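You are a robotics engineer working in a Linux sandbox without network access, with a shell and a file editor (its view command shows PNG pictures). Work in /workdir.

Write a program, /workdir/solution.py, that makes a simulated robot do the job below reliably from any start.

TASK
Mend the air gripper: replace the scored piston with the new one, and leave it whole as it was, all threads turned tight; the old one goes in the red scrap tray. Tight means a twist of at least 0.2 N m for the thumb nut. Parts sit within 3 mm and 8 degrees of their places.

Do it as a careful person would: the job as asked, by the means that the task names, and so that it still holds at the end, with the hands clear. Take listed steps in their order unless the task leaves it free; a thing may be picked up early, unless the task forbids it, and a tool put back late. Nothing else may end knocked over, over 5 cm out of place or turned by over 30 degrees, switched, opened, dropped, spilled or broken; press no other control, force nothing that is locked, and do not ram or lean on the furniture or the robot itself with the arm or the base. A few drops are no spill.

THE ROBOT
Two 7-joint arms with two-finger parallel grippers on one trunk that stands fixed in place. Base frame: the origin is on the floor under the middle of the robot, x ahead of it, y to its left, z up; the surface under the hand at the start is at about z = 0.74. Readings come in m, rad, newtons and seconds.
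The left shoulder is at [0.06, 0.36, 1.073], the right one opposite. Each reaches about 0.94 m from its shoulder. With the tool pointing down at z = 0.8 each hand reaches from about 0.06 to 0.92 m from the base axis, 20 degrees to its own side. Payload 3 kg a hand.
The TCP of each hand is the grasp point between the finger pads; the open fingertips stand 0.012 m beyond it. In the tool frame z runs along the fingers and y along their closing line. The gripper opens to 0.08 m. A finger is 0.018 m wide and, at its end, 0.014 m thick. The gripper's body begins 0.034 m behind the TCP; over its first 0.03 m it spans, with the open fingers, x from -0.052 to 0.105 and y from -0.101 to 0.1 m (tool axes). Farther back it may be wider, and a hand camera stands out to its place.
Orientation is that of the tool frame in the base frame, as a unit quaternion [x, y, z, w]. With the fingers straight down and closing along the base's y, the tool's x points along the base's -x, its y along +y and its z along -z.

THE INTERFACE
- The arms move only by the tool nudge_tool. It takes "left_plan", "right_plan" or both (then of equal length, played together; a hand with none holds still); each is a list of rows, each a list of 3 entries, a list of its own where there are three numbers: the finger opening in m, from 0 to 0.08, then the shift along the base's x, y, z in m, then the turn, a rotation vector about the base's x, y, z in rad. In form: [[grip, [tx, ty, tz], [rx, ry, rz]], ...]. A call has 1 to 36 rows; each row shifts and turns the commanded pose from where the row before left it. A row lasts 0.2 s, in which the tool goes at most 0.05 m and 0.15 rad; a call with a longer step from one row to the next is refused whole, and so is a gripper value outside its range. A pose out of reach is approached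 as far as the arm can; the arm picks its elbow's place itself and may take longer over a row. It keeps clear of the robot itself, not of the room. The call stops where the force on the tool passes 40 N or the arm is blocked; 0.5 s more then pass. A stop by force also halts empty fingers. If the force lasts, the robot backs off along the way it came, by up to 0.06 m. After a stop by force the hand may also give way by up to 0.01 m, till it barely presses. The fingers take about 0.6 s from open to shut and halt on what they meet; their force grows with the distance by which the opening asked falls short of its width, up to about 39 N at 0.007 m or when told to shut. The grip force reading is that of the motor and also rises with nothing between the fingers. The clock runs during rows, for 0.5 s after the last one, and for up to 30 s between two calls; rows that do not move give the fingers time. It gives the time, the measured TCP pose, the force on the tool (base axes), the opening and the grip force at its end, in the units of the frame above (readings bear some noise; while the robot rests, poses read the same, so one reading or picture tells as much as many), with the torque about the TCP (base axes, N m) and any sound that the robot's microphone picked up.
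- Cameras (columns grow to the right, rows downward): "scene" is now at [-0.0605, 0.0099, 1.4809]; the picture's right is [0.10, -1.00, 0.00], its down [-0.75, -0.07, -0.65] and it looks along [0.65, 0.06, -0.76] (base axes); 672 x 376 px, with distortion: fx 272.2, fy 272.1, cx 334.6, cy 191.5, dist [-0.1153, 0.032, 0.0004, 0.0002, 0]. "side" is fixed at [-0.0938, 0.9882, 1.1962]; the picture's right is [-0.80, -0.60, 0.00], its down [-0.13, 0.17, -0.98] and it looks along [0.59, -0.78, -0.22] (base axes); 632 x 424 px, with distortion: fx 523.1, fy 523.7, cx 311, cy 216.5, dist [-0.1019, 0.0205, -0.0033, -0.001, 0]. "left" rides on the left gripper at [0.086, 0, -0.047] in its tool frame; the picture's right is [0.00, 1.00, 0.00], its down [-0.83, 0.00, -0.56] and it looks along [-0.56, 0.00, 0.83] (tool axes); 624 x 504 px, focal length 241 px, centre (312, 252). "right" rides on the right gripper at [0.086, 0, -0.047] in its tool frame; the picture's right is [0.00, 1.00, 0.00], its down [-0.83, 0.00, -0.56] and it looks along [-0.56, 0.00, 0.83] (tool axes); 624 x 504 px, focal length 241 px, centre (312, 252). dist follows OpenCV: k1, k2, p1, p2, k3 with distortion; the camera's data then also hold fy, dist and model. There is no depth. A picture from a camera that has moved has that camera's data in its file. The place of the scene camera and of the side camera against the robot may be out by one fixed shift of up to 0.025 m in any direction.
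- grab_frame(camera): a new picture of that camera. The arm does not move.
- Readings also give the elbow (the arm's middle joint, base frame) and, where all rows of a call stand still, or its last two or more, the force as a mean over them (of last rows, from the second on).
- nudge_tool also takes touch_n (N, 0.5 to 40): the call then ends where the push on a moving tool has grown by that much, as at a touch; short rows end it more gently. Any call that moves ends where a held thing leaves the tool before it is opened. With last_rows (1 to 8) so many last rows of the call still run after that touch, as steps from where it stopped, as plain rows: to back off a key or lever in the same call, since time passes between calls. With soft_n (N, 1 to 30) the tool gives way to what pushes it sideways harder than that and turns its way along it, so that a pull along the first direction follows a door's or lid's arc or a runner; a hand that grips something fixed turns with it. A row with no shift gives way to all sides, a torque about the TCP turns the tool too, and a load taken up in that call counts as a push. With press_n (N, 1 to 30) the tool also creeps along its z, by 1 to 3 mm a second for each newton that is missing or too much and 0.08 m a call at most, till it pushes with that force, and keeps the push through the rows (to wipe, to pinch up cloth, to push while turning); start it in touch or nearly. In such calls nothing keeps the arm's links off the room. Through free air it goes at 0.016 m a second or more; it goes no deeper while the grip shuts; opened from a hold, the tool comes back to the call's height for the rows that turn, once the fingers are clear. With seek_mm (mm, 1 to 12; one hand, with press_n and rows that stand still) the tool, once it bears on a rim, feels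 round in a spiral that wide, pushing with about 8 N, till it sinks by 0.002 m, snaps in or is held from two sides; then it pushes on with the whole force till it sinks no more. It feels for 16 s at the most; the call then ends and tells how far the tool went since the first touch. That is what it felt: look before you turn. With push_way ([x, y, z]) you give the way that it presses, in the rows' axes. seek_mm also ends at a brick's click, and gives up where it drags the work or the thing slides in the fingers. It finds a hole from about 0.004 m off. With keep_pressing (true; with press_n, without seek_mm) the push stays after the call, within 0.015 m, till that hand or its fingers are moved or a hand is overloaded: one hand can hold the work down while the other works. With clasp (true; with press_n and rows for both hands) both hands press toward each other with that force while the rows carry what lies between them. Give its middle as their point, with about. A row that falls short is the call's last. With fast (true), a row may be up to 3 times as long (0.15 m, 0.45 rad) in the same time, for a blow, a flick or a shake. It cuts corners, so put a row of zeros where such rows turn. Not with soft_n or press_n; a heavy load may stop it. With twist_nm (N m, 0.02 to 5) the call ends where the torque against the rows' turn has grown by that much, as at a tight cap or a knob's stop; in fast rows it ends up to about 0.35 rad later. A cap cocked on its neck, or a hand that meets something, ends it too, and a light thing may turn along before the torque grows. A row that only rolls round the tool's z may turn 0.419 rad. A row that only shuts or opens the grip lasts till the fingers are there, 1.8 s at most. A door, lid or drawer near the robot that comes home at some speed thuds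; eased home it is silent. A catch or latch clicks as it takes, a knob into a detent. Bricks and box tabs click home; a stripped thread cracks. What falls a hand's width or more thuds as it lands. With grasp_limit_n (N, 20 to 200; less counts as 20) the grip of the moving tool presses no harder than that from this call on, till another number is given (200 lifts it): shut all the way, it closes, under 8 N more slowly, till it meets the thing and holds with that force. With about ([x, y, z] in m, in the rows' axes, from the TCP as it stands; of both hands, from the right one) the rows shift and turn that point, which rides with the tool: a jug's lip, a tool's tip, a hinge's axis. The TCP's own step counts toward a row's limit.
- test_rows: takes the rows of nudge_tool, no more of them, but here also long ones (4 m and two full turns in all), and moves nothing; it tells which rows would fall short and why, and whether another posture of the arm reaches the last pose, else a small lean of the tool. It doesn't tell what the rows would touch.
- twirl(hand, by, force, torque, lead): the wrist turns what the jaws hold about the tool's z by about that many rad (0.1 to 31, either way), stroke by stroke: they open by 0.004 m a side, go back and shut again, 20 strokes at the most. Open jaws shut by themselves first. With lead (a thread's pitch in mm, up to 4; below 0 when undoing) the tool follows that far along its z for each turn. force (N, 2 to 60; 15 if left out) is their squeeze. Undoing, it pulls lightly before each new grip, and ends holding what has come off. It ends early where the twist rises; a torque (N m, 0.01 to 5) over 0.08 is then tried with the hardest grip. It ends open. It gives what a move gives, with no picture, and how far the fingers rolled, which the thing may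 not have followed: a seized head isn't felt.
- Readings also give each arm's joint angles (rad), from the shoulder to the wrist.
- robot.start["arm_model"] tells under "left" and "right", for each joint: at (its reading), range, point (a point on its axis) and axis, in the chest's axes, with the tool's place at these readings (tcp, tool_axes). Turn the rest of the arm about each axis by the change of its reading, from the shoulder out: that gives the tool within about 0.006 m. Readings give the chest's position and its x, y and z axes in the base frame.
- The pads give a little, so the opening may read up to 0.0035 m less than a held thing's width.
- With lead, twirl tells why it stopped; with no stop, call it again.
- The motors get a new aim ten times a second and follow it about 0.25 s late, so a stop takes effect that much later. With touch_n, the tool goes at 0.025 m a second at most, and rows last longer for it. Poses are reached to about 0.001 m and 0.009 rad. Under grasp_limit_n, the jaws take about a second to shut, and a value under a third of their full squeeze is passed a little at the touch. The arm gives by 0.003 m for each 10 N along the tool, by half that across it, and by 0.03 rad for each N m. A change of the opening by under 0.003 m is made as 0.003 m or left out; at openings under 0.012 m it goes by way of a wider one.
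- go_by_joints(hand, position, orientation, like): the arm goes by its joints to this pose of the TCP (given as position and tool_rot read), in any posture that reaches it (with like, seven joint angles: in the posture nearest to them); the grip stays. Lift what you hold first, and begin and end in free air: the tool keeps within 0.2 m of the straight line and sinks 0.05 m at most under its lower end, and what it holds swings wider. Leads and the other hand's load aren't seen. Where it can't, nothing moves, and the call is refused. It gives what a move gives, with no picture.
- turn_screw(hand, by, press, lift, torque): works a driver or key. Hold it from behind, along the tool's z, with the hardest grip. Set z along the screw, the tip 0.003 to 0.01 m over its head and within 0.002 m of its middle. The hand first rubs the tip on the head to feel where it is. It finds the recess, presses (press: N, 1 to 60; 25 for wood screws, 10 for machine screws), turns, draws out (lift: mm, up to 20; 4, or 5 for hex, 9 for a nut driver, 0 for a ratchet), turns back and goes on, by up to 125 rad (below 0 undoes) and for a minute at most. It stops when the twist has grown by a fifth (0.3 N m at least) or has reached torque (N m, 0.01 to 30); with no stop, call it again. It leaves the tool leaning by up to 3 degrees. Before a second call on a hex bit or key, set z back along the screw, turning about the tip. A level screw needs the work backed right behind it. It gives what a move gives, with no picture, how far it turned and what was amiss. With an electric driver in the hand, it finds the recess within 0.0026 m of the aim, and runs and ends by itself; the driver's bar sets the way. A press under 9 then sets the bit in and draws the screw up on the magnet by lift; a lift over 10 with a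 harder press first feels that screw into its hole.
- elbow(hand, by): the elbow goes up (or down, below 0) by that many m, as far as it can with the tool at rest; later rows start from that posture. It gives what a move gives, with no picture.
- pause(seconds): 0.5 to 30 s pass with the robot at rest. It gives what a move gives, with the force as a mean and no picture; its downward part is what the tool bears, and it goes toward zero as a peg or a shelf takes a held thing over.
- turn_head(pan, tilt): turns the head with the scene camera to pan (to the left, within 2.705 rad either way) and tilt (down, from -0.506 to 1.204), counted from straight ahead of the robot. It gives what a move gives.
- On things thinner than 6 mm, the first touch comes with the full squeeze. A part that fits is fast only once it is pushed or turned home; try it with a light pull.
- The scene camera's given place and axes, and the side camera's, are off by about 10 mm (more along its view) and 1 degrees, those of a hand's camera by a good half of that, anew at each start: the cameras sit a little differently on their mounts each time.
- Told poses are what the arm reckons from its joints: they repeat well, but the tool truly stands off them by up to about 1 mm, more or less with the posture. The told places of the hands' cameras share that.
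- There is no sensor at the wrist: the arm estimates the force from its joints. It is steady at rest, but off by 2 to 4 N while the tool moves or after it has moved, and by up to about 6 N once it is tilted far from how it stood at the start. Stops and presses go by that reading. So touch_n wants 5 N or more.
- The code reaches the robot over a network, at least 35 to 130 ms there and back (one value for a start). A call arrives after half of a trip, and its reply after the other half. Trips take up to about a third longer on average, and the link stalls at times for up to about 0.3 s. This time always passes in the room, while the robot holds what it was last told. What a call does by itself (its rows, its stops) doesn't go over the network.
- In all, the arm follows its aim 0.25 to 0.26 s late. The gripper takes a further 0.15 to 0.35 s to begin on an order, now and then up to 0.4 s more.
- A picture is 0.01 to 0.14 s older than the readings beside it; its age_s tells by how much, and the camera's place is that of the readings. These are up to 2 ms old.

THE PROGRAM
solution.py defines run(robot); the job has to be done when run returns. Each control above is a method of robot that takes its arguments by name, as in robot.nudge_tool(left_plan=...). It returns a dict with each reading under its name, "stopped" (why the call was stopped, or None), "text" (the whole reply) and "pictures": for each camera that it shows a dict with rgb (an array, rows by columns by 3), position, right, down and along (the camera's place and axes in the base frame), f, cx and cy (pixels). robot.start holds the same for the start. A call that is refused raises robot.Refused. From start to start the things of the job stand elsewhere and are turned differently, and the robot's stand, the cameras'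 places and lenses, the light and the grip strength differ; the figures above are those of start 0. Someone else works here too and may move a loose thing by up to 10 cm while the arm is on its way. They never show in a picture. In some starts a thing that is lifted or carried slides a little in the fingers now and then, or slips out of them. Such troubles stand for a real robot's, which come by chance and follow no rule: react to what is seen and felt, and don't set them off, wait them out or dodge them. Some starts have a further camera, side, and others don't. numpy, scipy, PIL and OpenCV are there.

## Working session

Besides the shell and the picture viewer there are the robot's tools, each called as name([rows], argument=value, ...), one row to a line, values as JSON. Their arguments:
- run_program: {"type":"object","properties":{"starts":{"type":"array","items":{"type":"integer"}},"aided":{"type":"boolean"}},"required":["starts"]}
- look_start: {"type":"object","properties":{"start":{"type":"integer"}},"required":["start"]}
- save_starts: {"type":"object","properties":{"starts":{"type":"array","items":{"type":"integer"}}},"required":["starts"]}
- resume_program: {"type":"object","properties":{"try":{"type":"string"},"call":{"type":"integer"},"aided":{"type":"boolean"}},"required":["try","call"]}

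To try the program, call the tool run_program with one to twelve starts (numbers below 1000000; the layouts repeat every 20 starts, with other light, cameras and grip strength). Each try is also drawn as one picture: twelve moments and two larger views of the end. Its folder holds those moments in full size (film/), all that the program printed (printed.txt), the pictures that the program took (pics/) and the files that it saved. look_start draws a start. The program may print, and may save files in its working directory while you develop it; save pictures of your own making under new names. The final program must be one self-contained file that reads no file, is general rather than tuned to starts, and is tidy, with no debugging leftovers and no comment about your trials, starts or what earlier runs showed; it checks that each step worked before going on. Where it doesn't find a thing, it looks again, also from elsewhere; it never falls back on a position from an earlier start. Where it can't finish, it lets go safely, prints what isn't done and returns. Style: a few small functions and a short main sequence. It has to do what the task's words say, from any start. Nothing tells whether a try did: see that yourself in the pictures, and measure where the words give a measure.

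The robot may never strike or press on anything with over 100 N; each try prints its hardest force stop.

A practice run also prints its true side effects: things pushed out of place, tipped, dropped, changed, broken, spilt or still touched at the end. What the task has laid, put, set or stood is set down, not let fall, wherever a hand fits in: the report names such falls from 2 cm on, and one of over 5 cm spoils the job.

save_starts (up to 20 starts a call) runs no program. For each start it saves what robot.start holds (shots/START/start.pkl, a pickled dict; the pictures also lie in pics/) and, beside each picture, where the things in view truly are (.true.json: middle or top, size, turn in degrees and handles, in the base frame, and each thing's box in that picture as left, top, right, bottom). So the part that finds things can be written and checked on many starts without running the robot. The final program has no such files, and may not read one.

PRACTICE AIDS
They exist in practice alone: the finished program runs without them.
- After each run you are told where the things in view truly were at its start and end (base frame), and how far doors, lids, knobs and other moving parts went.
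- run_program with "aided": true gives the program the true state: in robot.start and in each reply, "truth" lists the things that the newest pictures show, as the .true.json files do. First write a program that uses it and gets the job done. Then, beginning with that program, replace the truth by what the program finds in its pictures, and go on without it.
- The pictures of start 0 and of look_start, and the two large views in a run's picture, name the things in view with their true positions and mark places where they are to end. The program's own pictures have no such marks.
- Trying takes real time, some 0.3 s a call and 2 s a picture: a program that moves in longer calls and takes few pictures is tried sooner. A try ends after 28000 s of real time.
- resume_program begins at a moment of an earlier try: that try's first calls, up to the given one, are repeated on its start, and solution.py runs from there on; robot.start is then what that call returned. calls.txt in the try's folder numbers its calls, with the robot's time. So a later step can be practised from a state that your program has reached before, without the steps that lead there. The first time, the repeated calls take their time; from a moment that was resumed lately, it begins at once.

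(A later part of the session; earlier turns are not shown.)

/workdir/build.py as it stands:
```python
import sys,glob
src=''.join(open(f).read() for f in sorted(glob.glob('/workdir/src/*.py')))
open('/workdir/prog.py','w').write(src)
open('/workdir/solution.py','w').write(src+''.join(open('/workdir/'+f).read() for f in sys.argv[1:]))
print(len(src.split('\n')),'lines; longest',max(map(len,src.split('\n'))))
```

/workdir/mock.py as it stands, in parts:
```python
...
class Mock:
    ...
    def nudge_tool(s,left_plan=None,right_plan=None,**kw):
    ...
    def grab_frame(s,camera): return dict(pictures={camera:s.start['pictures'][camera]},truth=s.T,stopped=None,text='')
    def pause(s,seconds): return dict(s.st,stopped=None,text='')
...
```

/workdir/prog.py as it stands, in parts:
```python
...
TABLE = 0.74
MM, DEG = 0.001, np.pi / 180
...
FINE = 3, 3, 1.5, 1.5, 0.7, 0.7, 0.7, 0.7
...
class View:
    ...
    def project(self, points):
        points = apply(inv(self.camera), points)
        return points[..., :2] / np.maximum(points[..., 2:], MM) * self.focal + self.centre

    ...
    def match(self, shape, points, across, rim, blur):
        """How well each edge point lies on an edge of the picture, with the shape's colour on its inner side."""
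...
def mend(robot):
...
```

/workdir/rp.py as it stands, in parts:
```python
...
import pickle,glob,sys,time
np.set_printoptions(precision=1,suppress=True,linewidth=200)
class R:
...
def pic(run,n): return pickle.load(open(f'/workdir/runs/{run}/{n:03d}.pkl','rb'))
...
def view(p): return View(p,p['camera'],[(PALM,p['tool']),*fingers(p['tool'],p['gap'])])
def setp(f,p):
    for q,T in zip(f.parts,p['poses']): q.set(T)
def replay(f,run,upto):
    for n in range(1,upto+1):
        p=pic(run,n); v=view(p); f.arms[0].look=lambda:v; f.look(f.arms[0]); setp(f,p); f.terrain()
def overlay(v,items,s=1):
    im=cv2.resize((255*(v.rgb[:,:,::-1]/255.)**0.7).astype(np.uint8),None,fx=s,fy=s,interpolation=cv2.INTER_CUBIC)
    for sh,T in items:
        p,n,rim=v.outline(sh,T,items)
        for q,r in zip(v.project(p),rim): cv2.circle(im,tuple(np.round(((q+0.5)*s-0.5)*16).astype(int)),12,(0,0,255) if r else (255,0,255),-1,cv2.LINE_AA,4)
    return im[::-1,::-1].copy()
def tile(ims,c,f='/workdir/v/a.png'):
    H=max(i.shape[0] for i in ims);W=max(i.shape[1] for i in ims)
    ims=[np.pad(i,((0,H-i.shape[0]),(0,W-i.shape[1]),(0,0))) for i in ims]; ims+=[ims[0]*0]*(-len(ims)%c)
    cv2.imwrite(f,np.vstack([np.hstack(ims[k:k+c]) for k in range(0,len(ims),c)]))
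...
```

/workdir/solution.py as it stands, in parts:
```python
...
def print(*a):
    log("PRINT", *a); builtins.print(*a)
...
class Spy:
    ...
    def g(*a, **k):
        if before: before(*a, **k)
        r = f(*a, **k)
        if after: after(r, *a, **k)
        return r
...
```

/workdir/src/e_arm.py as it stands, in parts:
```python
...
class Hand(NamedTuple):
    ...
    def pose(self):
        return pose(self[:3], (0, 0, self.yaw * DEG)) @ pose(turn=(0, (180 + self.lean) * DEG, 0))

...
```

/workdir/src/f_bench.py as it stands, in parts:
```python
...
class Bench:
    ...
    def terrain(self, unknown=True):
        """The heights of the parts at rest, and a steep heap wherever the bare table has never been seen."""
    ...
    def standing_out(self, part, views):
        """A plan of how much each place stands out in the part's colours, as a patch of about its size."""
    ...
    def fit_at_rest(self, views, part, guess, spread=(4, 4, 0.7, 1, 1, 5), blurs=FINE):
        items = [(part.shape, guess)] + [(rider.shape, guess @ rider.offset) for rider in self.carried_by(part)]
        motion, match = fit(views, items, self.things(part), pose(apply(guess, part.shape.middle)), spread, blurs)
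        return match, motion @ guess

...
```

```bash
cd /workdir && cat > exp_seek.py <<'EOF'
import numpy as np
from scipy.spatial.transform import Rotation as Ro
def run(robot):
    st={'r':robot.start}
    def say(tag):
        r=st['r']; g=robot.grab_frame(camera='left'); t=[t for t in g['truth'] if t['name']=='new piston']
        print(tag, np.round(np.array(r['left_position'])*1000,1), np.round(r['left_contact_force'],1), 'stop',r['stopped'], 'T',r['time'], [(np.round(np.array(x['centre'])*1000,1).tolist(),x['tilt']) for x in t])
    def go(p,step,**k):
        d=np.array(p)/1000-np.array(st['r']['left_position']); n=int(np.linalg.norm(d)/step)+1
        st['r']=robot.nudge_tool(left_plan=[[0,(d/n).tolist(),[0,0,0]]]*n,**k)
    st['r']=robot.pause(seconds=0.5); say('start')
    for dx,dy,mm,press in ((0,2.2,3,8),(2.0,0,3,8),(0,-2.8,4,8),(-1.5,1.5,3,6),(0,1.5,3,10)):
        go((570+dx,50+dy,847),0.01); go((570+dx,50+dy,847),0.01); say(f'above {dx} {dy}')
        go((570+dx,50+dy,832),0.0015,touch_n=6); say(' touched')
        st['r']=robot.nudge_tool(left_plan=[[0,[0,0,0],[0,0,0]]]*2,press_n=press,seek_mm=mm)
        print(st['r']['text'][:700]); say(' sought')
        p=np.array(st['r']['left_position'])*1000
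        go((p[0],p[1],812),0.002,touch_n=8); say(' lowered')
        p=np.array(st['r']['left_position'])*1000
        go((p[0],p[1],850),0.01); say(' lifted')
EOF
cp exp_seek.py solution.py
```

```text
(no output)
```

resume_program(try="014_start15", call=438, aided=true)

```text
start 15: the program ran to its end; ended at 686 s after 57 calls; force stops 0; side effects: gr piston is still touched; picture: runs/015_start15/film.png
truly, at the start (base frame, m): new piston middle [0.422, 0.058, 0.77], turned 113.0 degrees; guide plate middle [0.57, 0.05, 0.813], turned -90.0 degrees; brass wedge middle [0.57, 0.05, 0.82], turned -90.0 degrees; gripper jaw middle [0.57, 0.019, 0.847], turned -90.0 degrees; gripper jaw middle [0.57, 0.08, 0.847], turned 90.0 degrees; cover plate middle [0.57, 0.05, 0.834], turned -90.0 degrees; thumb nut middle [0.57, 0.12, 0.848], turned -90.0 degrees; thumb nut middle [0.57, -0.02, 0.848], turned -90.0 degrees; scrap top [0.56, -0.29, 0.744], turned -90.0 degrees; leaflet middle [0.781, 0.136, 0.873], turned -106.0 degrees; red scrap tray middle [0.56, -0.29, 0.757], turned -90.0 degrees
truly, at the end (base frame, m): new piston middle [0.571, 0.051, 0.836], turned 115.0 degrees; guide plate middle [0.35, 0.119, 0.757], turned -90.0 degrees; brass wedge middle [0.35, 0.119, 0.761], turned -90.0 degrees; gripper jaw middle [0.42, -0.067, 0.779], turned -90.0 degrees; gripper jaw middle [0.42, -0.004, 0.779], turned 90.0 degrees; cover plate middle [0.47, 0.183, 0.744], turned -90.0 degrees; thumb nut middle [0.57, 0.21, 0.75], turned -90.0 degrees; thumb nut middle [0.47, -0.09, 0.75], turned -91.0 degrees; scored piston middle [0.56, -0.292, 0.774], turned -88.0 degrees; scrap top [0.56, -0.29, 0.744], turned -90.0 degrees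; leaflet middle [0.781, 0.136, 0.873], turned -106.0 degrees; red scrap tray middle [0.56, -0.29, 0.757], turned -90.0 degrees
was asked; the commanded pose now lies on the row's line, as far along as the tool got T 659.2 [([569.0, 51.0, 825.0], 0)]
time: 664.6
left_position: [0.5708, 0.0495, 0.8088]
left_tool_rot: [0.71, 0.705, 0.001, -0.003]
left_contact_force: [-0.7, 0.4, 0.1]
left_mean force: [0.72, -0.66, 1.84]
left_moment: [0.05, -0.09, -0.01]
left_finger_gap: 0.0133
left_gripper_force: 43.5
left_joint angles: [0.702, 0.564, -0.152, 2.021, 0.141, 0.574, -1.124]
left_elbow: [0.2502, 0.2161, 1.2971]
right_position: [0.3795, -0.5193, 1.1001]
right_tool_rot: [0.002, 1.0, 0.001, -0.002]
right_contact_force: [1.0, 1.0, 0.2]
right_mean force: [0.69, 1.11, 0.28]
right_moment: [-0.22, -0.08, -0.14]
right_finger_gap: 0.0797
right_gripper_force: 0.1
right_joint angles: [-0.604, -0.625, 0.124, 2.583, 0.079, 1.185, -0.531]
right_elbow: [-0.032
 sought [570.8  49.5 808.8] [-0.7  0.4  0.1] stop stopped in row 2 (left hand): it sank and bears again, or is held from two sides; the commanded pose is now the measured one T 664.6 [([571.0, 50.0, 794.0], 0)]
 lowered [570.5  49.5 812. ] [-0.3 -0.6 -2.1] stop None T 665.7 [([570.0, 50.0, 797.0], 0)]
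 lifted [570.5  49.7 849.5] [ 0.1 -2.2 -1.8] stop None T 667.1 [([571.0, 50.0, 835.0], 0)]
above 0 1.5 [570.3  51.9 846.1] [-0.6 -0.7 -0.4] stop None T 668.6 [([570.0, 52.0, 831.0], 0)]
 touched [570.1  50.8 832.9] [ 0.3 -3.8 -0.7] stop None T 671.2 [([570.0, 51.0, 818.0], 1)]
time: 683.3
left_position: [0.5707, 0.0499, 0.8086]
left_tool_rot: [0.705, 0.709, -0.002, -0.007]
left_contact_force: [-2.1, 1.2, -0.2]
left_mean force: [-0.89, -1.56, 5.8]
left_moment: [-0.18, 0.08, -0.01]
left_finger_gap: 0.0131
left_gripper_force: 43.9
left_joint angles: [0.674, 0.562, -0.126, 2.019, 0.124, 0.581, -1.103]
left_elbow: [0.252, 0.22, 1.2971]
right_position: [0.3796, -0.5193, 1.1]
right_tool_rot: [0.002, 1.0, 0.001, -0.002]
right_contact_force: [1.1, 1.2, 0.2]
right_mean force: [1.07, 1.2, 0.45]
right_moment: [-0.29, -0.07, -0.14]
right_finger_gap: 0.0797
right_gripper_force: 0.0
right_joint angles: [-0.604, -0.625, 0.124, 2.583, 0.079, 1.185, -0.531]
right_elbow: [-0.032, -0
 sought [570.7  49.9 808.6] [-2.1  1.2 -0.2] stop stopped in row 2 (left hand): it sank and bears again, or is held from two sides; the commanded pose is now the measured one T 683.3 [([570.0, 50.0, 794.0], 1)]
 lowered [571.2  49.4 812.1] [-0.7  1.4 -2. ] stop None T 684.4 [([571.0, 50.0, 798.0], 1)]
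 lifted [570.8  50.  849.9] [ 0.6  0.3 -2.2] stop None T 685.8 [([571.0, 51.0, 836.0], 1)]
```

```bash
cd /workdir && grep -E '^(start|above| touched| sought| lowered| lifted)' runs/015_start15/printed.txt | cut -c1-330
```

```text
start [569.8  50.1 851. ] [-0.9 -0.7 -1.3] stop None T 624.4 [([570.0, 50.0, 836.0], 0)]
above 0 2.2 [570.   52.2 846.9] [-0.1 -0.9 -2. ] stop None T 625.9 [([570.0, 53.0, 832.0], 0)]
 touched [569.7  51.  839.2] [ 0.1 -1.9 -1.1] stop stopped in row 8 (left hand): the force on the tool changed by as much as was asked; the commanded pose now lies on the row's line, as far along as the tool got T 628.2 [([570.0, 51.0, 824.0], 0)]
 sought [570.2  50.1 808.6] [0.7 0.5 0.6] stop stopped in row 2 (left hand): it sank and bears again, or is held from two sides; the commanded pose is now the measured one T 632.2 [([570.0, 50.0, 794.0], 0)]
 lowered [570.3  50.2 812.3] [ 1.   0.4 -1.1] stop None T 633.2 [([570.0, 51.0, 798.0], 0)]
 lifted [570.2  50.2 849.6] [ 1.2 -0.1 -1.7] stop None T 634.6 [([570.0, 50.0, 835.0], 0)]
above 2.0 0 [572.2  50.  847.2] [ 0.8 -0.2 -1.5] stop None T 636.1 [([572.0, 50.0, 832.0], 0)]
 touched [571.8  49.9 838.9] [-1.3  0.1 -1. ] stop stopped in row 8 (left hand): the force on the tool changed by as much as was asked; the commanded pose now lies on the row's line, as far along as the tool got T 638.4 [([572.0, 50.0, 824.0], 0)]
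 sought [570.9  50.1 808.8] [-1.2 -0.6 -1.1] stop stopped in row 2 (left hand): it sank and bears again, or is held from two sides; the commanded pose is now the measured one T 642.4 [([571.0, 50.0, 794.0], 0)]
 lowered [570.6  50.3 811.9] [ 0.4 -0.8 -1.8] stop None T 643.5 [([570.0, 50.0, 797.0], 0)]
 lifted [571.1  49.6 850.4] [ 1.  -0.2 -0.5] stop None T 644.9 [([571.0, 50.0, 836.0], 0)]
above 0 -2.8 [569.9  47.5 846.9] [ 0.8 -0.3  0.7] stop None T 646.4 [([570.0, 48.0, 832.0], 0)]
 touched [570.1  48.4 838.7] [0.5 0.6 1.4] stop stopped in row 9 (left hand): the force on the tool changed by as much as was asked; the commanded pose now lies on the row's line, as far along as the tool got T 648.8 [([570.0, 49.0, 824.0], 0)]
 sought [570.1  49.  808.7] [-1.1 -1.3  1.5] stop stopped in row 2 (left hand): it sank and bears again, or is held from two sides; the commanded pose is now the measured one T 652.9 [([570.0, 49.0, 794.0], 0)]
 lowered [569.9  49.3 811.5] [-0.9 -0.9 -1.3] stop None T 653.9 [([570.0, 50.0, 797.0], 0)]
 lifted [569.5  49.5 850.3] [-1.4 -0.3 -2.7] stop None T 655.3 [([570.0, 50.0, 836.0], 0)]
above -1.5 1.5 [568.   51.  847.4] [-0.6 -0.1 -2.2] stop None T 656.9 [([568.0, 51.0, 833.0], 0)]
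 touched [568.6  50.7 839.4] [ 0.5 -0.4  0. ] stop stopped in row 9 (left hand): the force on the tool changed by as much as was asked; the commanded pose now lies on the row's line, as far along as the tool got T 659.2 [([569.0, 51.0, 825.0], 0)]
 sought [570.8  49.5 808.8] [-0.7  0.4  0.1] stop stopped in row 2 (left hand): it sank and bears again, or is held from two sides; the commanded pose is now the measured one T 664.6 [([571.0, 50.0, 794.0], 0)]
 lowered [570.5  49.5 812. ] [-0.3 -0.6 -2.1] stop None T 665.7 [([570.0, 50.0, 797.0], 0)]
 lifted [570.5  49.7 849.5] [ 0.1 -2.2 -1.8] stop None T 667.1 [([571.0, 50.0, 835.0], 0)]
above 0 1.5 [570.3  51.9 846.1] [-0.6 -0.7 -0.4] stop None T 668.6 [([570.0, 52.0, 831.0], 0)]
 touched [570.1  50.8 832.9] [ 0.3 -3.8 -0.7] stop None T 671.2 [([570.0, 51.0, 818.0], 1)]
 sought [570.7  49.9 808.6] [-2.1  1.2 -0.2] stop stopped in row 2 (left hand): it sank and bears again, or is held from two sides; the commanded pose is now the measured one T 683.3 [([570.0, 50.0, 794.0], 1)]
 lowered [571.2  49.4 812.1] [-0.7  1.4 -2. ] stop None T 684.4 [([571.0, 50.0, 798.0], 1)]
 lifted [570.8  50.  849.9] [ 0.6  0.3 -2.2] stop None T 685.8 [([571.0, 51.0, 836.0], 1)]
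```

```bash
cd /workdir && python3 build.py && grep -h '^  fit' runs/014_start*/log.txt | python3 -c "
import sys,re,collections,numpy as np
d=collections.defaultdict(list)
for l in sys.stdin:
    m=re.match(r'  fit (\S+) moved \S+ (.*?) at .*ERR \[(.*?)\]',l)
    if m: d[m[2],np.linalg.norm([float(x) for x in m[3].split()])<2].append(float(m[1]))
for k in sorted(d): print(k,len(d[k]),np.round(np.percentile(d[k],[0,10,50,90,100]),2))
"; grep -n 'pic\|examine' runs/014_start15/log.txt | sed -n '/examine new piston \[570 295/,+4p'; grep -n 'pic\|examine' runs/014_start0/log.txt | sed -n '/examine new piston \[570 -15/,+4p;/examine new piston \[571 -76/,+4p';  grep -v '^    \. ' runs/014_start15/log.txt | tail -70 | cut -c1-150
```

```text
813 lines; longest 119
('air gripper', np.False_) 2 [0.23 0.24 0.26 0.28 0.28]
('air gripper', np.True_) 10 [0.27 0.69 0.77 0.82 0.82]
('cover plate', np.True_) 6 [1.01 1.01 1.04 1.08 1.08]
('guide plate', np.True_) 6 [0.78 0.78 0.82 0.88 0.88]
('jaw', np.False_) 1 [0.93 0.93 0.93 0.93 0.93]
('jaw', np.True_) 15 [0.77 0.78 0.91 0.99 1.01]
('new piston', np.False_) 226 [0.   0.17 0.22 0.47 0.99]
('new piston', np.True_) 18 [0.53 0.61 0.69 0.72 0.76]
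('scored piston', np.False_) 9 [0.34 0.34 0.51 0.61 0.7 ]
('scored piston', np.True_) 7 [0.57 0.58 0.64 0.71 0.72]
('scrap tray', np.False_) 4 [0.38 0.38 0.4  0.41 0.41]
('scrap tray', np.True_) 24 [0.   0.64 0.7  0.75 0.79]
('thumb nut', np.False_) 9 [0.   0.   0.24 0.6  0.74]
('thumb nut', np.True_) 16 [0.72 0.86 0.89 0.94 0.96]
491:  examine new piston [570 295 775]
493:   pic 61 c487
495:   pic 62 c491
500:  examined -> True new piston at [570 281 754] h0 t106 ERR [0.5 4.7 0.2] true y-155.0 t108
505:   pic 63 c497
519:  examine new piston [570 -15 781]
521:   pic 63 c511
523:   pic 64 c515
528:  examined -> True new piston at [570 -32 753] h-4 t107 ERR [1.7 6.7 0.2] true y-161.0 t108
533:   pic 65 c521
549:  examine new piston [571 -76 772]
551:   pic 68 c540
553:   pic 69 c544
558:  examined -> True new piston at [585 -111 753] h72 t107 ERR [14.6 -24.9 -13.2] true y162.0 t77
563:   pic 70 c549
  examined -> False new piston at [0 0 -970] h0 t0 ERR [-349.0 94.0 -1724.0] true y48.0 t108
  examine new piston [100 -400 753]
   test_rows: left hand would fall short: row 2 (row 2: the arm would meet the other arm; short by 0.246 m and 0.384 rad; no clear posture reaches the
   test_rows: left hand would fall short: row 2 (row 2: the arm would meet the other arm; short by 0.244 m and 0.0 rad; no clear posture reaches the l
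   test_rows: left hand would fall short: row 2 (row 2: the arm would meet the other arm; short by 0.244 m and 0.192 rad; no clear posture reaches the
   test_rows: left hand would fall short: row 2 (row 2: the arm would meet the other arm; short by 0.246 m and 0.576 rad; no clear posture reaches the
   test_rows: left hand would fall short: row 2 (row 2: the arm would meet the other arm; short by 0.244 m and 0.192 rad; no clear posture reaches the
  examined -> False new piston at [0 0 -970] h0 t0 ERR [-349.0 94.0 -1724.0] true y48.0 t108
  examine new piston [100 -330 753]
   test_rows: left hand would fall short: row 2 (row 2: the arm would meet the other arm; short by 0.16 m and 0.279 rad; no clear posture reaches the 
   test_rows: left hand would fall short: row 2 (row 2: the arm would meet the other arm; short by 0.161 m and 0.0 rad; no clear posture reaches the l
   test_rows: left hand would fall short: row 2 (row 2: the arm would meet the other arm; short by 0.161 m and 0.14 rad; no clear posture reaches the 
   test_rows: left hand would fall short: row 2 (row 2: the arm would meet the other arm; short by 0.16 m and 0.401 rad; no clear posture reaches the 
   test_rows: left hand would fall short: row 2 (row 2: the arm would meet the other arm; short by 0.16 m and 0.14 rad; no clear posture reaches the l
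  examined -> False new piston at [0 0 -970] h0 t0 ERR [-349.0 94.0 -1724.0] true y48.0 t108
   pic 137 c941
   pic 138 c945
   pic 139 c949
  examine new piston [673 -585 753]
   pic 140 c954
   pic 141 c958
  fit 0.20 moved 2.6 new piston at [744 -604 754] h-10 t107 ERR [394.8 -509.7 -0.1] true y48.0 t108
  fit 0.19 moved 0.7 new piston at [744 -604 754] h-10 t107 ERR [394.8 -509.7 -0.1] true y48.0 t108
  fit 0.20 moved 1.4 new piston at [713 -597 754] h-86 t108 ERR [364.1 -503.0 -0.5] true y48.0 t108
  fit 0.21 moved 1.3 new piston at [713 -597 754] h-86 t108 ERR [363.9 -502.9 0.1] true y48.0 t108
  examined -> False new piston at [0 0 -970] h0 t0 ERR [-349.0 94.0 -1724.0] true y48.0 t108
  examine new piston [763 -610 753]
   pic 142 c962
   pic 143 c966
  fit 0.20 moved 1.0 new piston at [820 -606 753] h-12 t106 ERR [470.9 -512.0 -0.7] true y48.0 t108
  fit 0.21 moved 1.1 new piston at [820 -606 753] h-11 t108 ERR [471.1 -512.2 -0.7] true y48.0 t108
  fit 0.22 moved 1.6 new piston at [791 -604 753] h-90 t107 ERR [441.7 -509.8 -0.5] true y48.0 t108
  fit 0.22 moved 3.5 new piston at [790 -597 754] h-97 t108 ERR [440.8 -502.7 -0.3] true y48.0 t108
  examined -> False new piston at [0 0 -970] h0 t0 ERR [-349.0 94.0 -1724.0] true y48.0 t108
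  examine new piston [723 -578 753]
   pic 144 c970
   pic 145 c974
  fit 0.24 moved 1.0 new piston at [757 -594 753] h-89 t108 ERR [408.2 -500.3 -0.6] true y48.0 t108
  fit 0.21 moved 8.4 new piston at [787 -645 754] h-167 t106 ERR [438.2 -551.1 -0.4] true y48.0 t108
  fit 0.19 moved 2.6 new piston at [786 -604 753] h-11 t108 ERR [437.3 -510.3 -0.5] true y48.0 t108
  fit 0.19 moved 2.5 new piston at [777 -579 754] h100 t107 ERR [428.4 -484.9 -0.3] true y48.0 t108
  examined -> False new piston at [0 0 -970] h0 t0 ERR [-349.0 94.0 -1724.0] true y48.0 t108
   pic 146 c979
   pic 147 c983
   test_rows: left hand would fall short: row 2 (row 2: the arm would meet the other arm; short by 0.024 m and 0.017 rad; no clear posture reaches the
   pic 148 c989
  examine new piston [753 -590 753]
   pic 149 c993
   pic 150 c997
  fit 0.27 moved 0.6 new piston at [783 -598 753] h-90 t108 ERR [433.7 -503.6 -0.7] true y48.0 t108
  fit 0.20 moved 2.2 new piston at [812 -605 754] h-11 t106 ERR [462.5 -510.9 -0.5] true y48.0 t108
  fit 0.20 moved 3.3 new piston at [811 -605 754] h-12 t106 ERR [462.4 -510.8 -0.4] true y48.0 t108
  fit 0.18 moved 3.3 new piston at [821 -586 769] h12 t1 ERR [472.2 -492.0 15.3] true y48.0 t108
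  examined -> False new piston at [0 0 -970] h0 t0 ERR [-349.0 94.0 -1724.0] true y48.0 t108
  examine new piston [100 -328 753]
   test_rows: left hand would fall short: row 2 (row 2: the arm would meet the other arm; short by 0.151 m and 0.262 rad; no clear posture reaches the
   test_rows: left hand would fall short: row 2 (row 2: the arm would meet the other arm; short by 0.151 m and 0.0 rad; no clear posture reaches the l
   test_rows: left hand would fall short: row 2 (row 2: the arm would meet the other arm; short by 0.154 m and 0.14 rad; no clear posture reaches the 
   test_rows: left hand would fall short: row 2 (row 2: the arm would meet the other arm; short by 0.151 m and 0.384 rad; no clear posture reaches the
   test_rows: left hand would fall short: row 2 (row 2: the arm would meet the other arm; short by 0.152 m and 0.14 rad; no clear posture reaches the 
  examined -> False new piston at [0 0 -970] h0 t0 ERR [-349.0 94.0 -1724.0] true y48.0 t108
  examine new piston [815 -590 753]
   test_rows: right hand would fall short: row 2 (row 2: joint 1 at its end (1 is at the shoulder); short by 0.014 m and 0.332 rad; another posture of
   test_rows: right hand would fall short: row 2 (row 2: joint 1 at its end (1 is at the shoulder); short by 0.014 m and 0.0 rad; another posture of t
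   test_rows: right hand would fall short: row 2 (row 2: joint 1 at its end (1 is at the shoulder); short by 0.014 m and 0.175 rad; another posture of
   test_rows: right hand would fall short: row 2 (row 2: joint 1 at its end (1 is at the shoulder); short by 0.014 m and 0.175 rad; another posture of
  examined -> False new piston at [0 0 -970] h0 t0 ERR [-349.0 94.0 -1724.0] true y48.0 t108
PRINT Trying again: the new piston cannot be found.
PRINT The air gripper is not mended: the new piston is not in its place.
END 1264.5 calls 1008 wall 2132 cpu 97
```

```bash
cd /workdir && grep -n 'find new\|examine new\|pic ' runs/014_start15/log.txt | sed -n '/ find new piston/,$p' | awk 'NR<400' | grep -A6 'find new' | tail -40; grep -v '^    \. ' runs/014_start15/log.txt | grep -B22 -m2 ' find new' | tail -30 | cut -c1-150
```

```text
31: find new piston
32:  examine new piston [423 57 753]
35:   pic 8 c35
37:   pic 9 c39
45:   pic 10 c43
119:   pic 11 c117
123:   pic 12 c122
--
694: find new piston
696:   pic 92 c675
698:   pic 93 c679
700:   pic 94 c683
701:  examine new piston [723 -610 753]
704:   pic 95 c688
706:   pic 96 c692
--
819: find new piston
822:   pic 113 c796
824:   pic 114 c800
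828:   pic 115 c806
829:  examine new piston [100 -155 753]
840:  examine new piston [725 -593 753]
842:   pic 116 c819
--
937: find new piston
940:   pic 132 c909
942:   pic 133 c913
944:   pic 134 c917
945:  examine new piston [720 -613 753]
948:   pic 135 c922
950:   pic 136 c926
  fit 0.72 moved 1.8 scrap tray at [560 -289 757] h0 t0 ERR [-0.1 0.9 -0.1] true y-90.0 t0
  fit 0.73 moved 2.1 scrap tray at [560 -289 757] h-180 t1 ERR [-0.2 0.8 -0.3] true y-90.0 t0
  fit 0.74 moved 2.0 scrap tray at [560 -289 757] h0 t0 ERR [-0.0 0.8 -0.3] true y-90.0 t0
  fit 0.39 moved 2.6 scrap tray at [575 -304 757] h91 t1 ERR [15.2 -14.0 0.3] true y-90.0 t0
  examined -> True scrap tray at [560 -289 758] h0 t0 ERR [-0.0 0.8 0.5] true y-90.0 t0
 find new piston
--
   pic 86 c639
  in fingers: seen-believed [0.2 0.0 -4.5] pitch -1.8 new piston at [570 50 835] h-0 t0 ERR [-0.1 5.0 10.5] true y-70.0 t8
  SLIDE 5.6 new piston at [570 53 840] h-0 t1 ERR [-0.1 7.7 15.4] true y-70.0 t8
  lowered BLOCKED short 38.9
   pic 87 c646
  in fingers: seen-believed [0.9 -0.0 -2.7] pitch -7.6 new piston at [570 49 836] h-0 t1 ERR [-0.5 6.1 15.0] true y-71.0 t17
  SLIDE 6.5 new piston at [570 56 839] h-0 t7 ERR [-0.5 12.9 17.7] true y-71.0 t17
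  lowered BLOCKED short 41.2
   pic 88 c653
  in fingers: seen-believed [2.2 0.0 8.1] pitch -1.1 new piston at [533 -114 785] h-0 t1 ERR [-0.5 5.0 13.9] true y-67.0 t61
  SLIDE 21.1 new piston at [533 -89 793] h-0 t19 ERR [-0.4 29.9 22.5] true y-67.0 t61
  lowered ok short 4.3
   pic 89 c663
  fit 0.35 moved 2.8 new piston at [349 -66 786] h-1 t1 ERR [0.2 27.7 32.1] true y48.0 t108
  examine new piston [350 -69 787]
   pic 90 c667
   pic 91 c671
  fit 0.47 moved 0.7 new piston at [349 -89 754] h1 t107 ERR [0.3 5.3 0.3] true y48.0 t108
  fit 0.47 moved 2.1 new piston at [349 -90 753] h2 t107 ERR [0.5 4.4 -0.5] true y48.0 t108
  fit 0.48 moved 2.4 new piston at [350 -88 754] h2 t108 ERR [0.6 5.5 -0.0] true y48.0 t108
  fit 0.31 moved 0.8 new piston at [336 -82 753] h-119 t107 ERR [-13.2 12.5 -1.3] true y48.0 t108
  examined -> False new piston at [0 0 -970] h0 t0 ERR [-349.0 94.0 -1724.0] true y48.0 t108
 find new piston
```

```bash
cd /workdir && cat > t9.py <<'EOF'
from rp import *
f=mend(R(15)); run='014_start15'; replay(f,run,94); new=f.parts[3]
vs=[view(pic(run,n)) for n in (92,93,94)]
plan=f.standing_out(new,vs)
im=np.dstack([f.bare*120,np.clip(plan*600,0,255),(f.terrain()-TABLE)*600]).astype(np.uint8)
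im=im.transpose(1,0,2)[::-1,::-1]
ims=[v.rgb[::-1,::-1,::-1] for v in vs]+[im]
for n in (90,91):
    p=pic(run,n); v=view(p); T=pose((0.349,-0.089,0.754))@pose(turn=(107*DEG,0,0))@pose((0,0,-.03))
    o=overlay(v,[(new.shape,T)],3); c=(v.project(T[:3,3])*3).astype(int); c=np.array(o.shape[1::-1])-c
    ims.append(o[max(c[1]-250,0):c[1]+250,max(c[0]-310,0):c[0]+310])
tile(ims,3)
print([t for t in p['truth'] if t['name']=='new piston'])
EOF
timeout 500 python3 t9.py
```

```text
[{'name': 'new piston', 'centre': [0.349, -0.094, 0.754], 'size': [0.04, 0.04, 0.06], 'yaw': 48.0, 'tilt': 108, 'foot_top_z': [0.721, 0.786]}]
```

View /workdir/v/a.png

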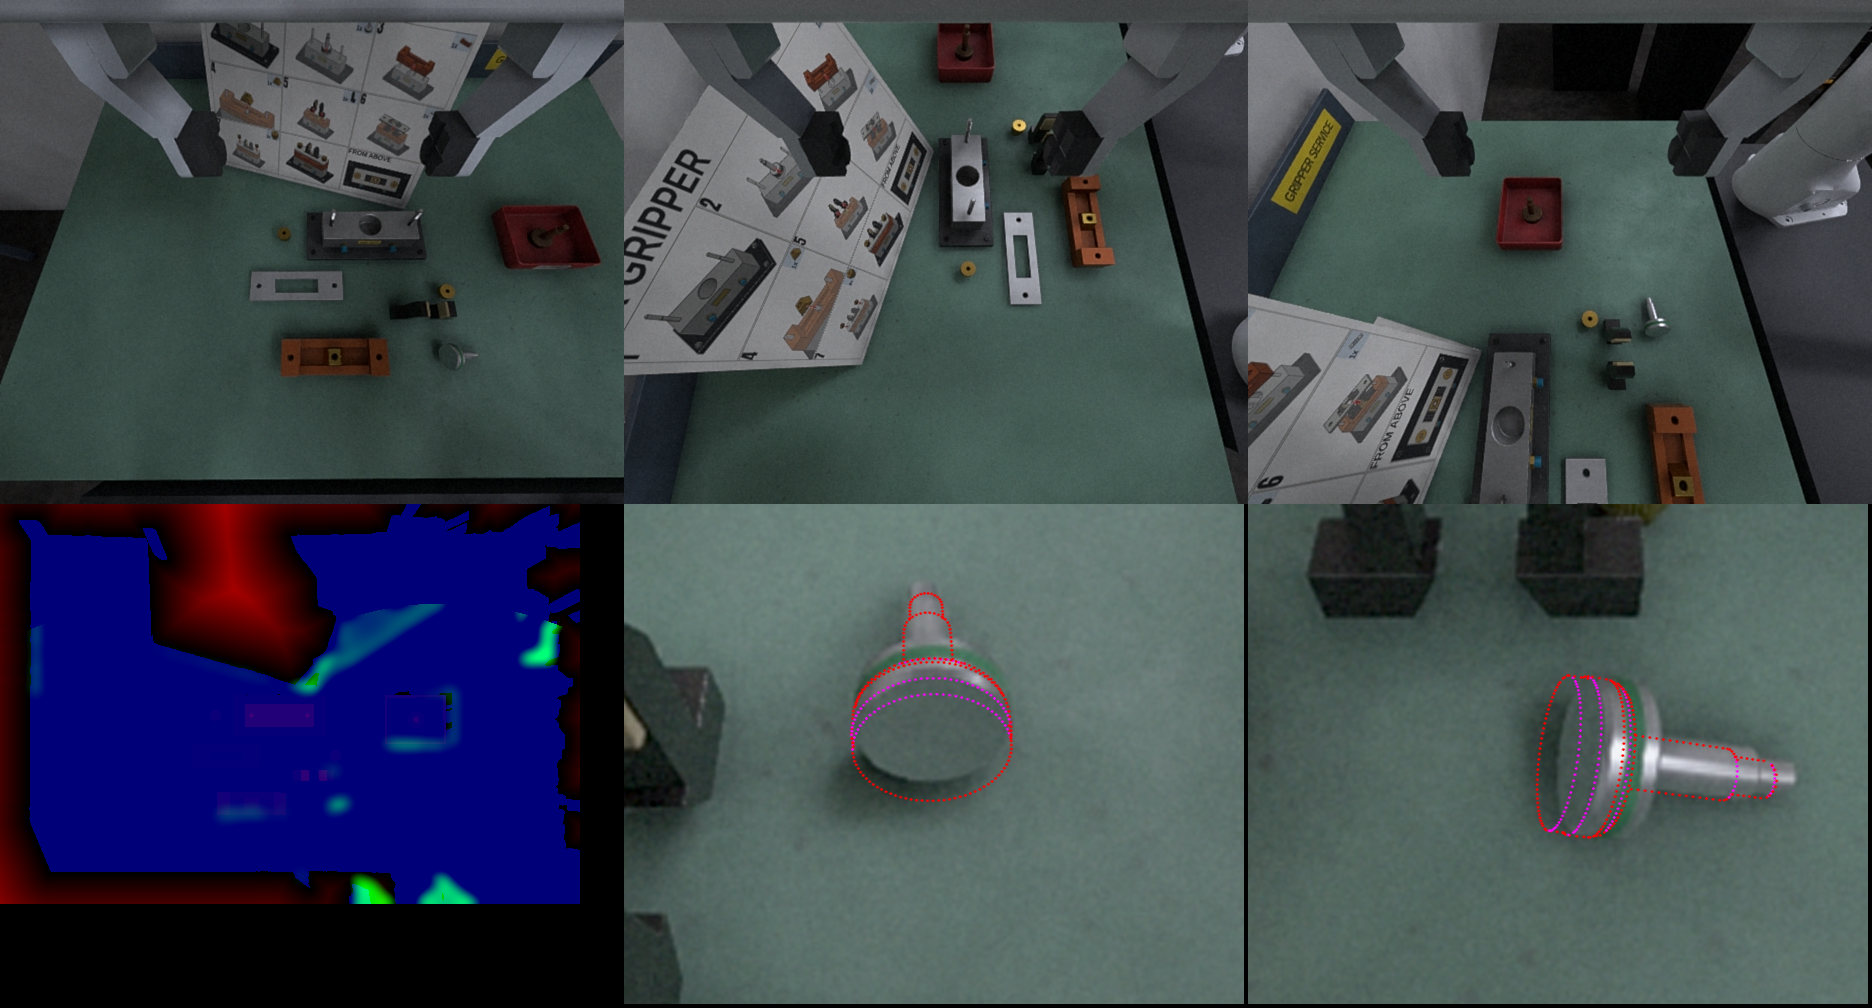

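```bash
cd /workdir && cat > t10.py <<'EOF'
from rp import *
f=mend(R(15)); new=f.parts[3]
for run,ns in (('014_start15',(90,91)),('014_start15',(61,62)),('014_start0',(63,64))):
    vs=[view(pic(run,n)) for n in ns]; p=pic(run,ns[1]); setp(f,p)
    c=np.array([t for t in p['truth'] if t['name']=='new piston'][0]['centre'])
    out=[]
    for dy in range(-4,9):
        T=pose(c+(0,dy*MM,0))@pose(turn=(107.5*DEG,0,0))@pose((0,0,-.03))
        m,P=f.fit_at_rest(vs,new,T,(.5,.1,.5,1,1,3),FINE[2:]); out.append(m)
    print(run,np.round(out,2).tolist())
EOF
sed -i 's/precision=1,/precision=2,/' rp.py; timeout 500 python3 t10.py
```

```text
014_start15 [0.37, 0.4, 0.47, 0.51, 0.5, 0.45, 0.41, 0.45, 0.47, 0.47, 0.48, 0.46, 0.44]
014_start15 [0.37, 0.4, 0.46, 0.52, 0.53, 0.46, 0.42, 0.46, 0.48, 0.48, 0.47, 0.46, 0.44]
014_start0 [0.34, 0.37, 0.4, 0.45, 0.5, 0.52, 0.47, 0.43, 0.46, 0.46, 0.47, 0.47, 0.46]
```

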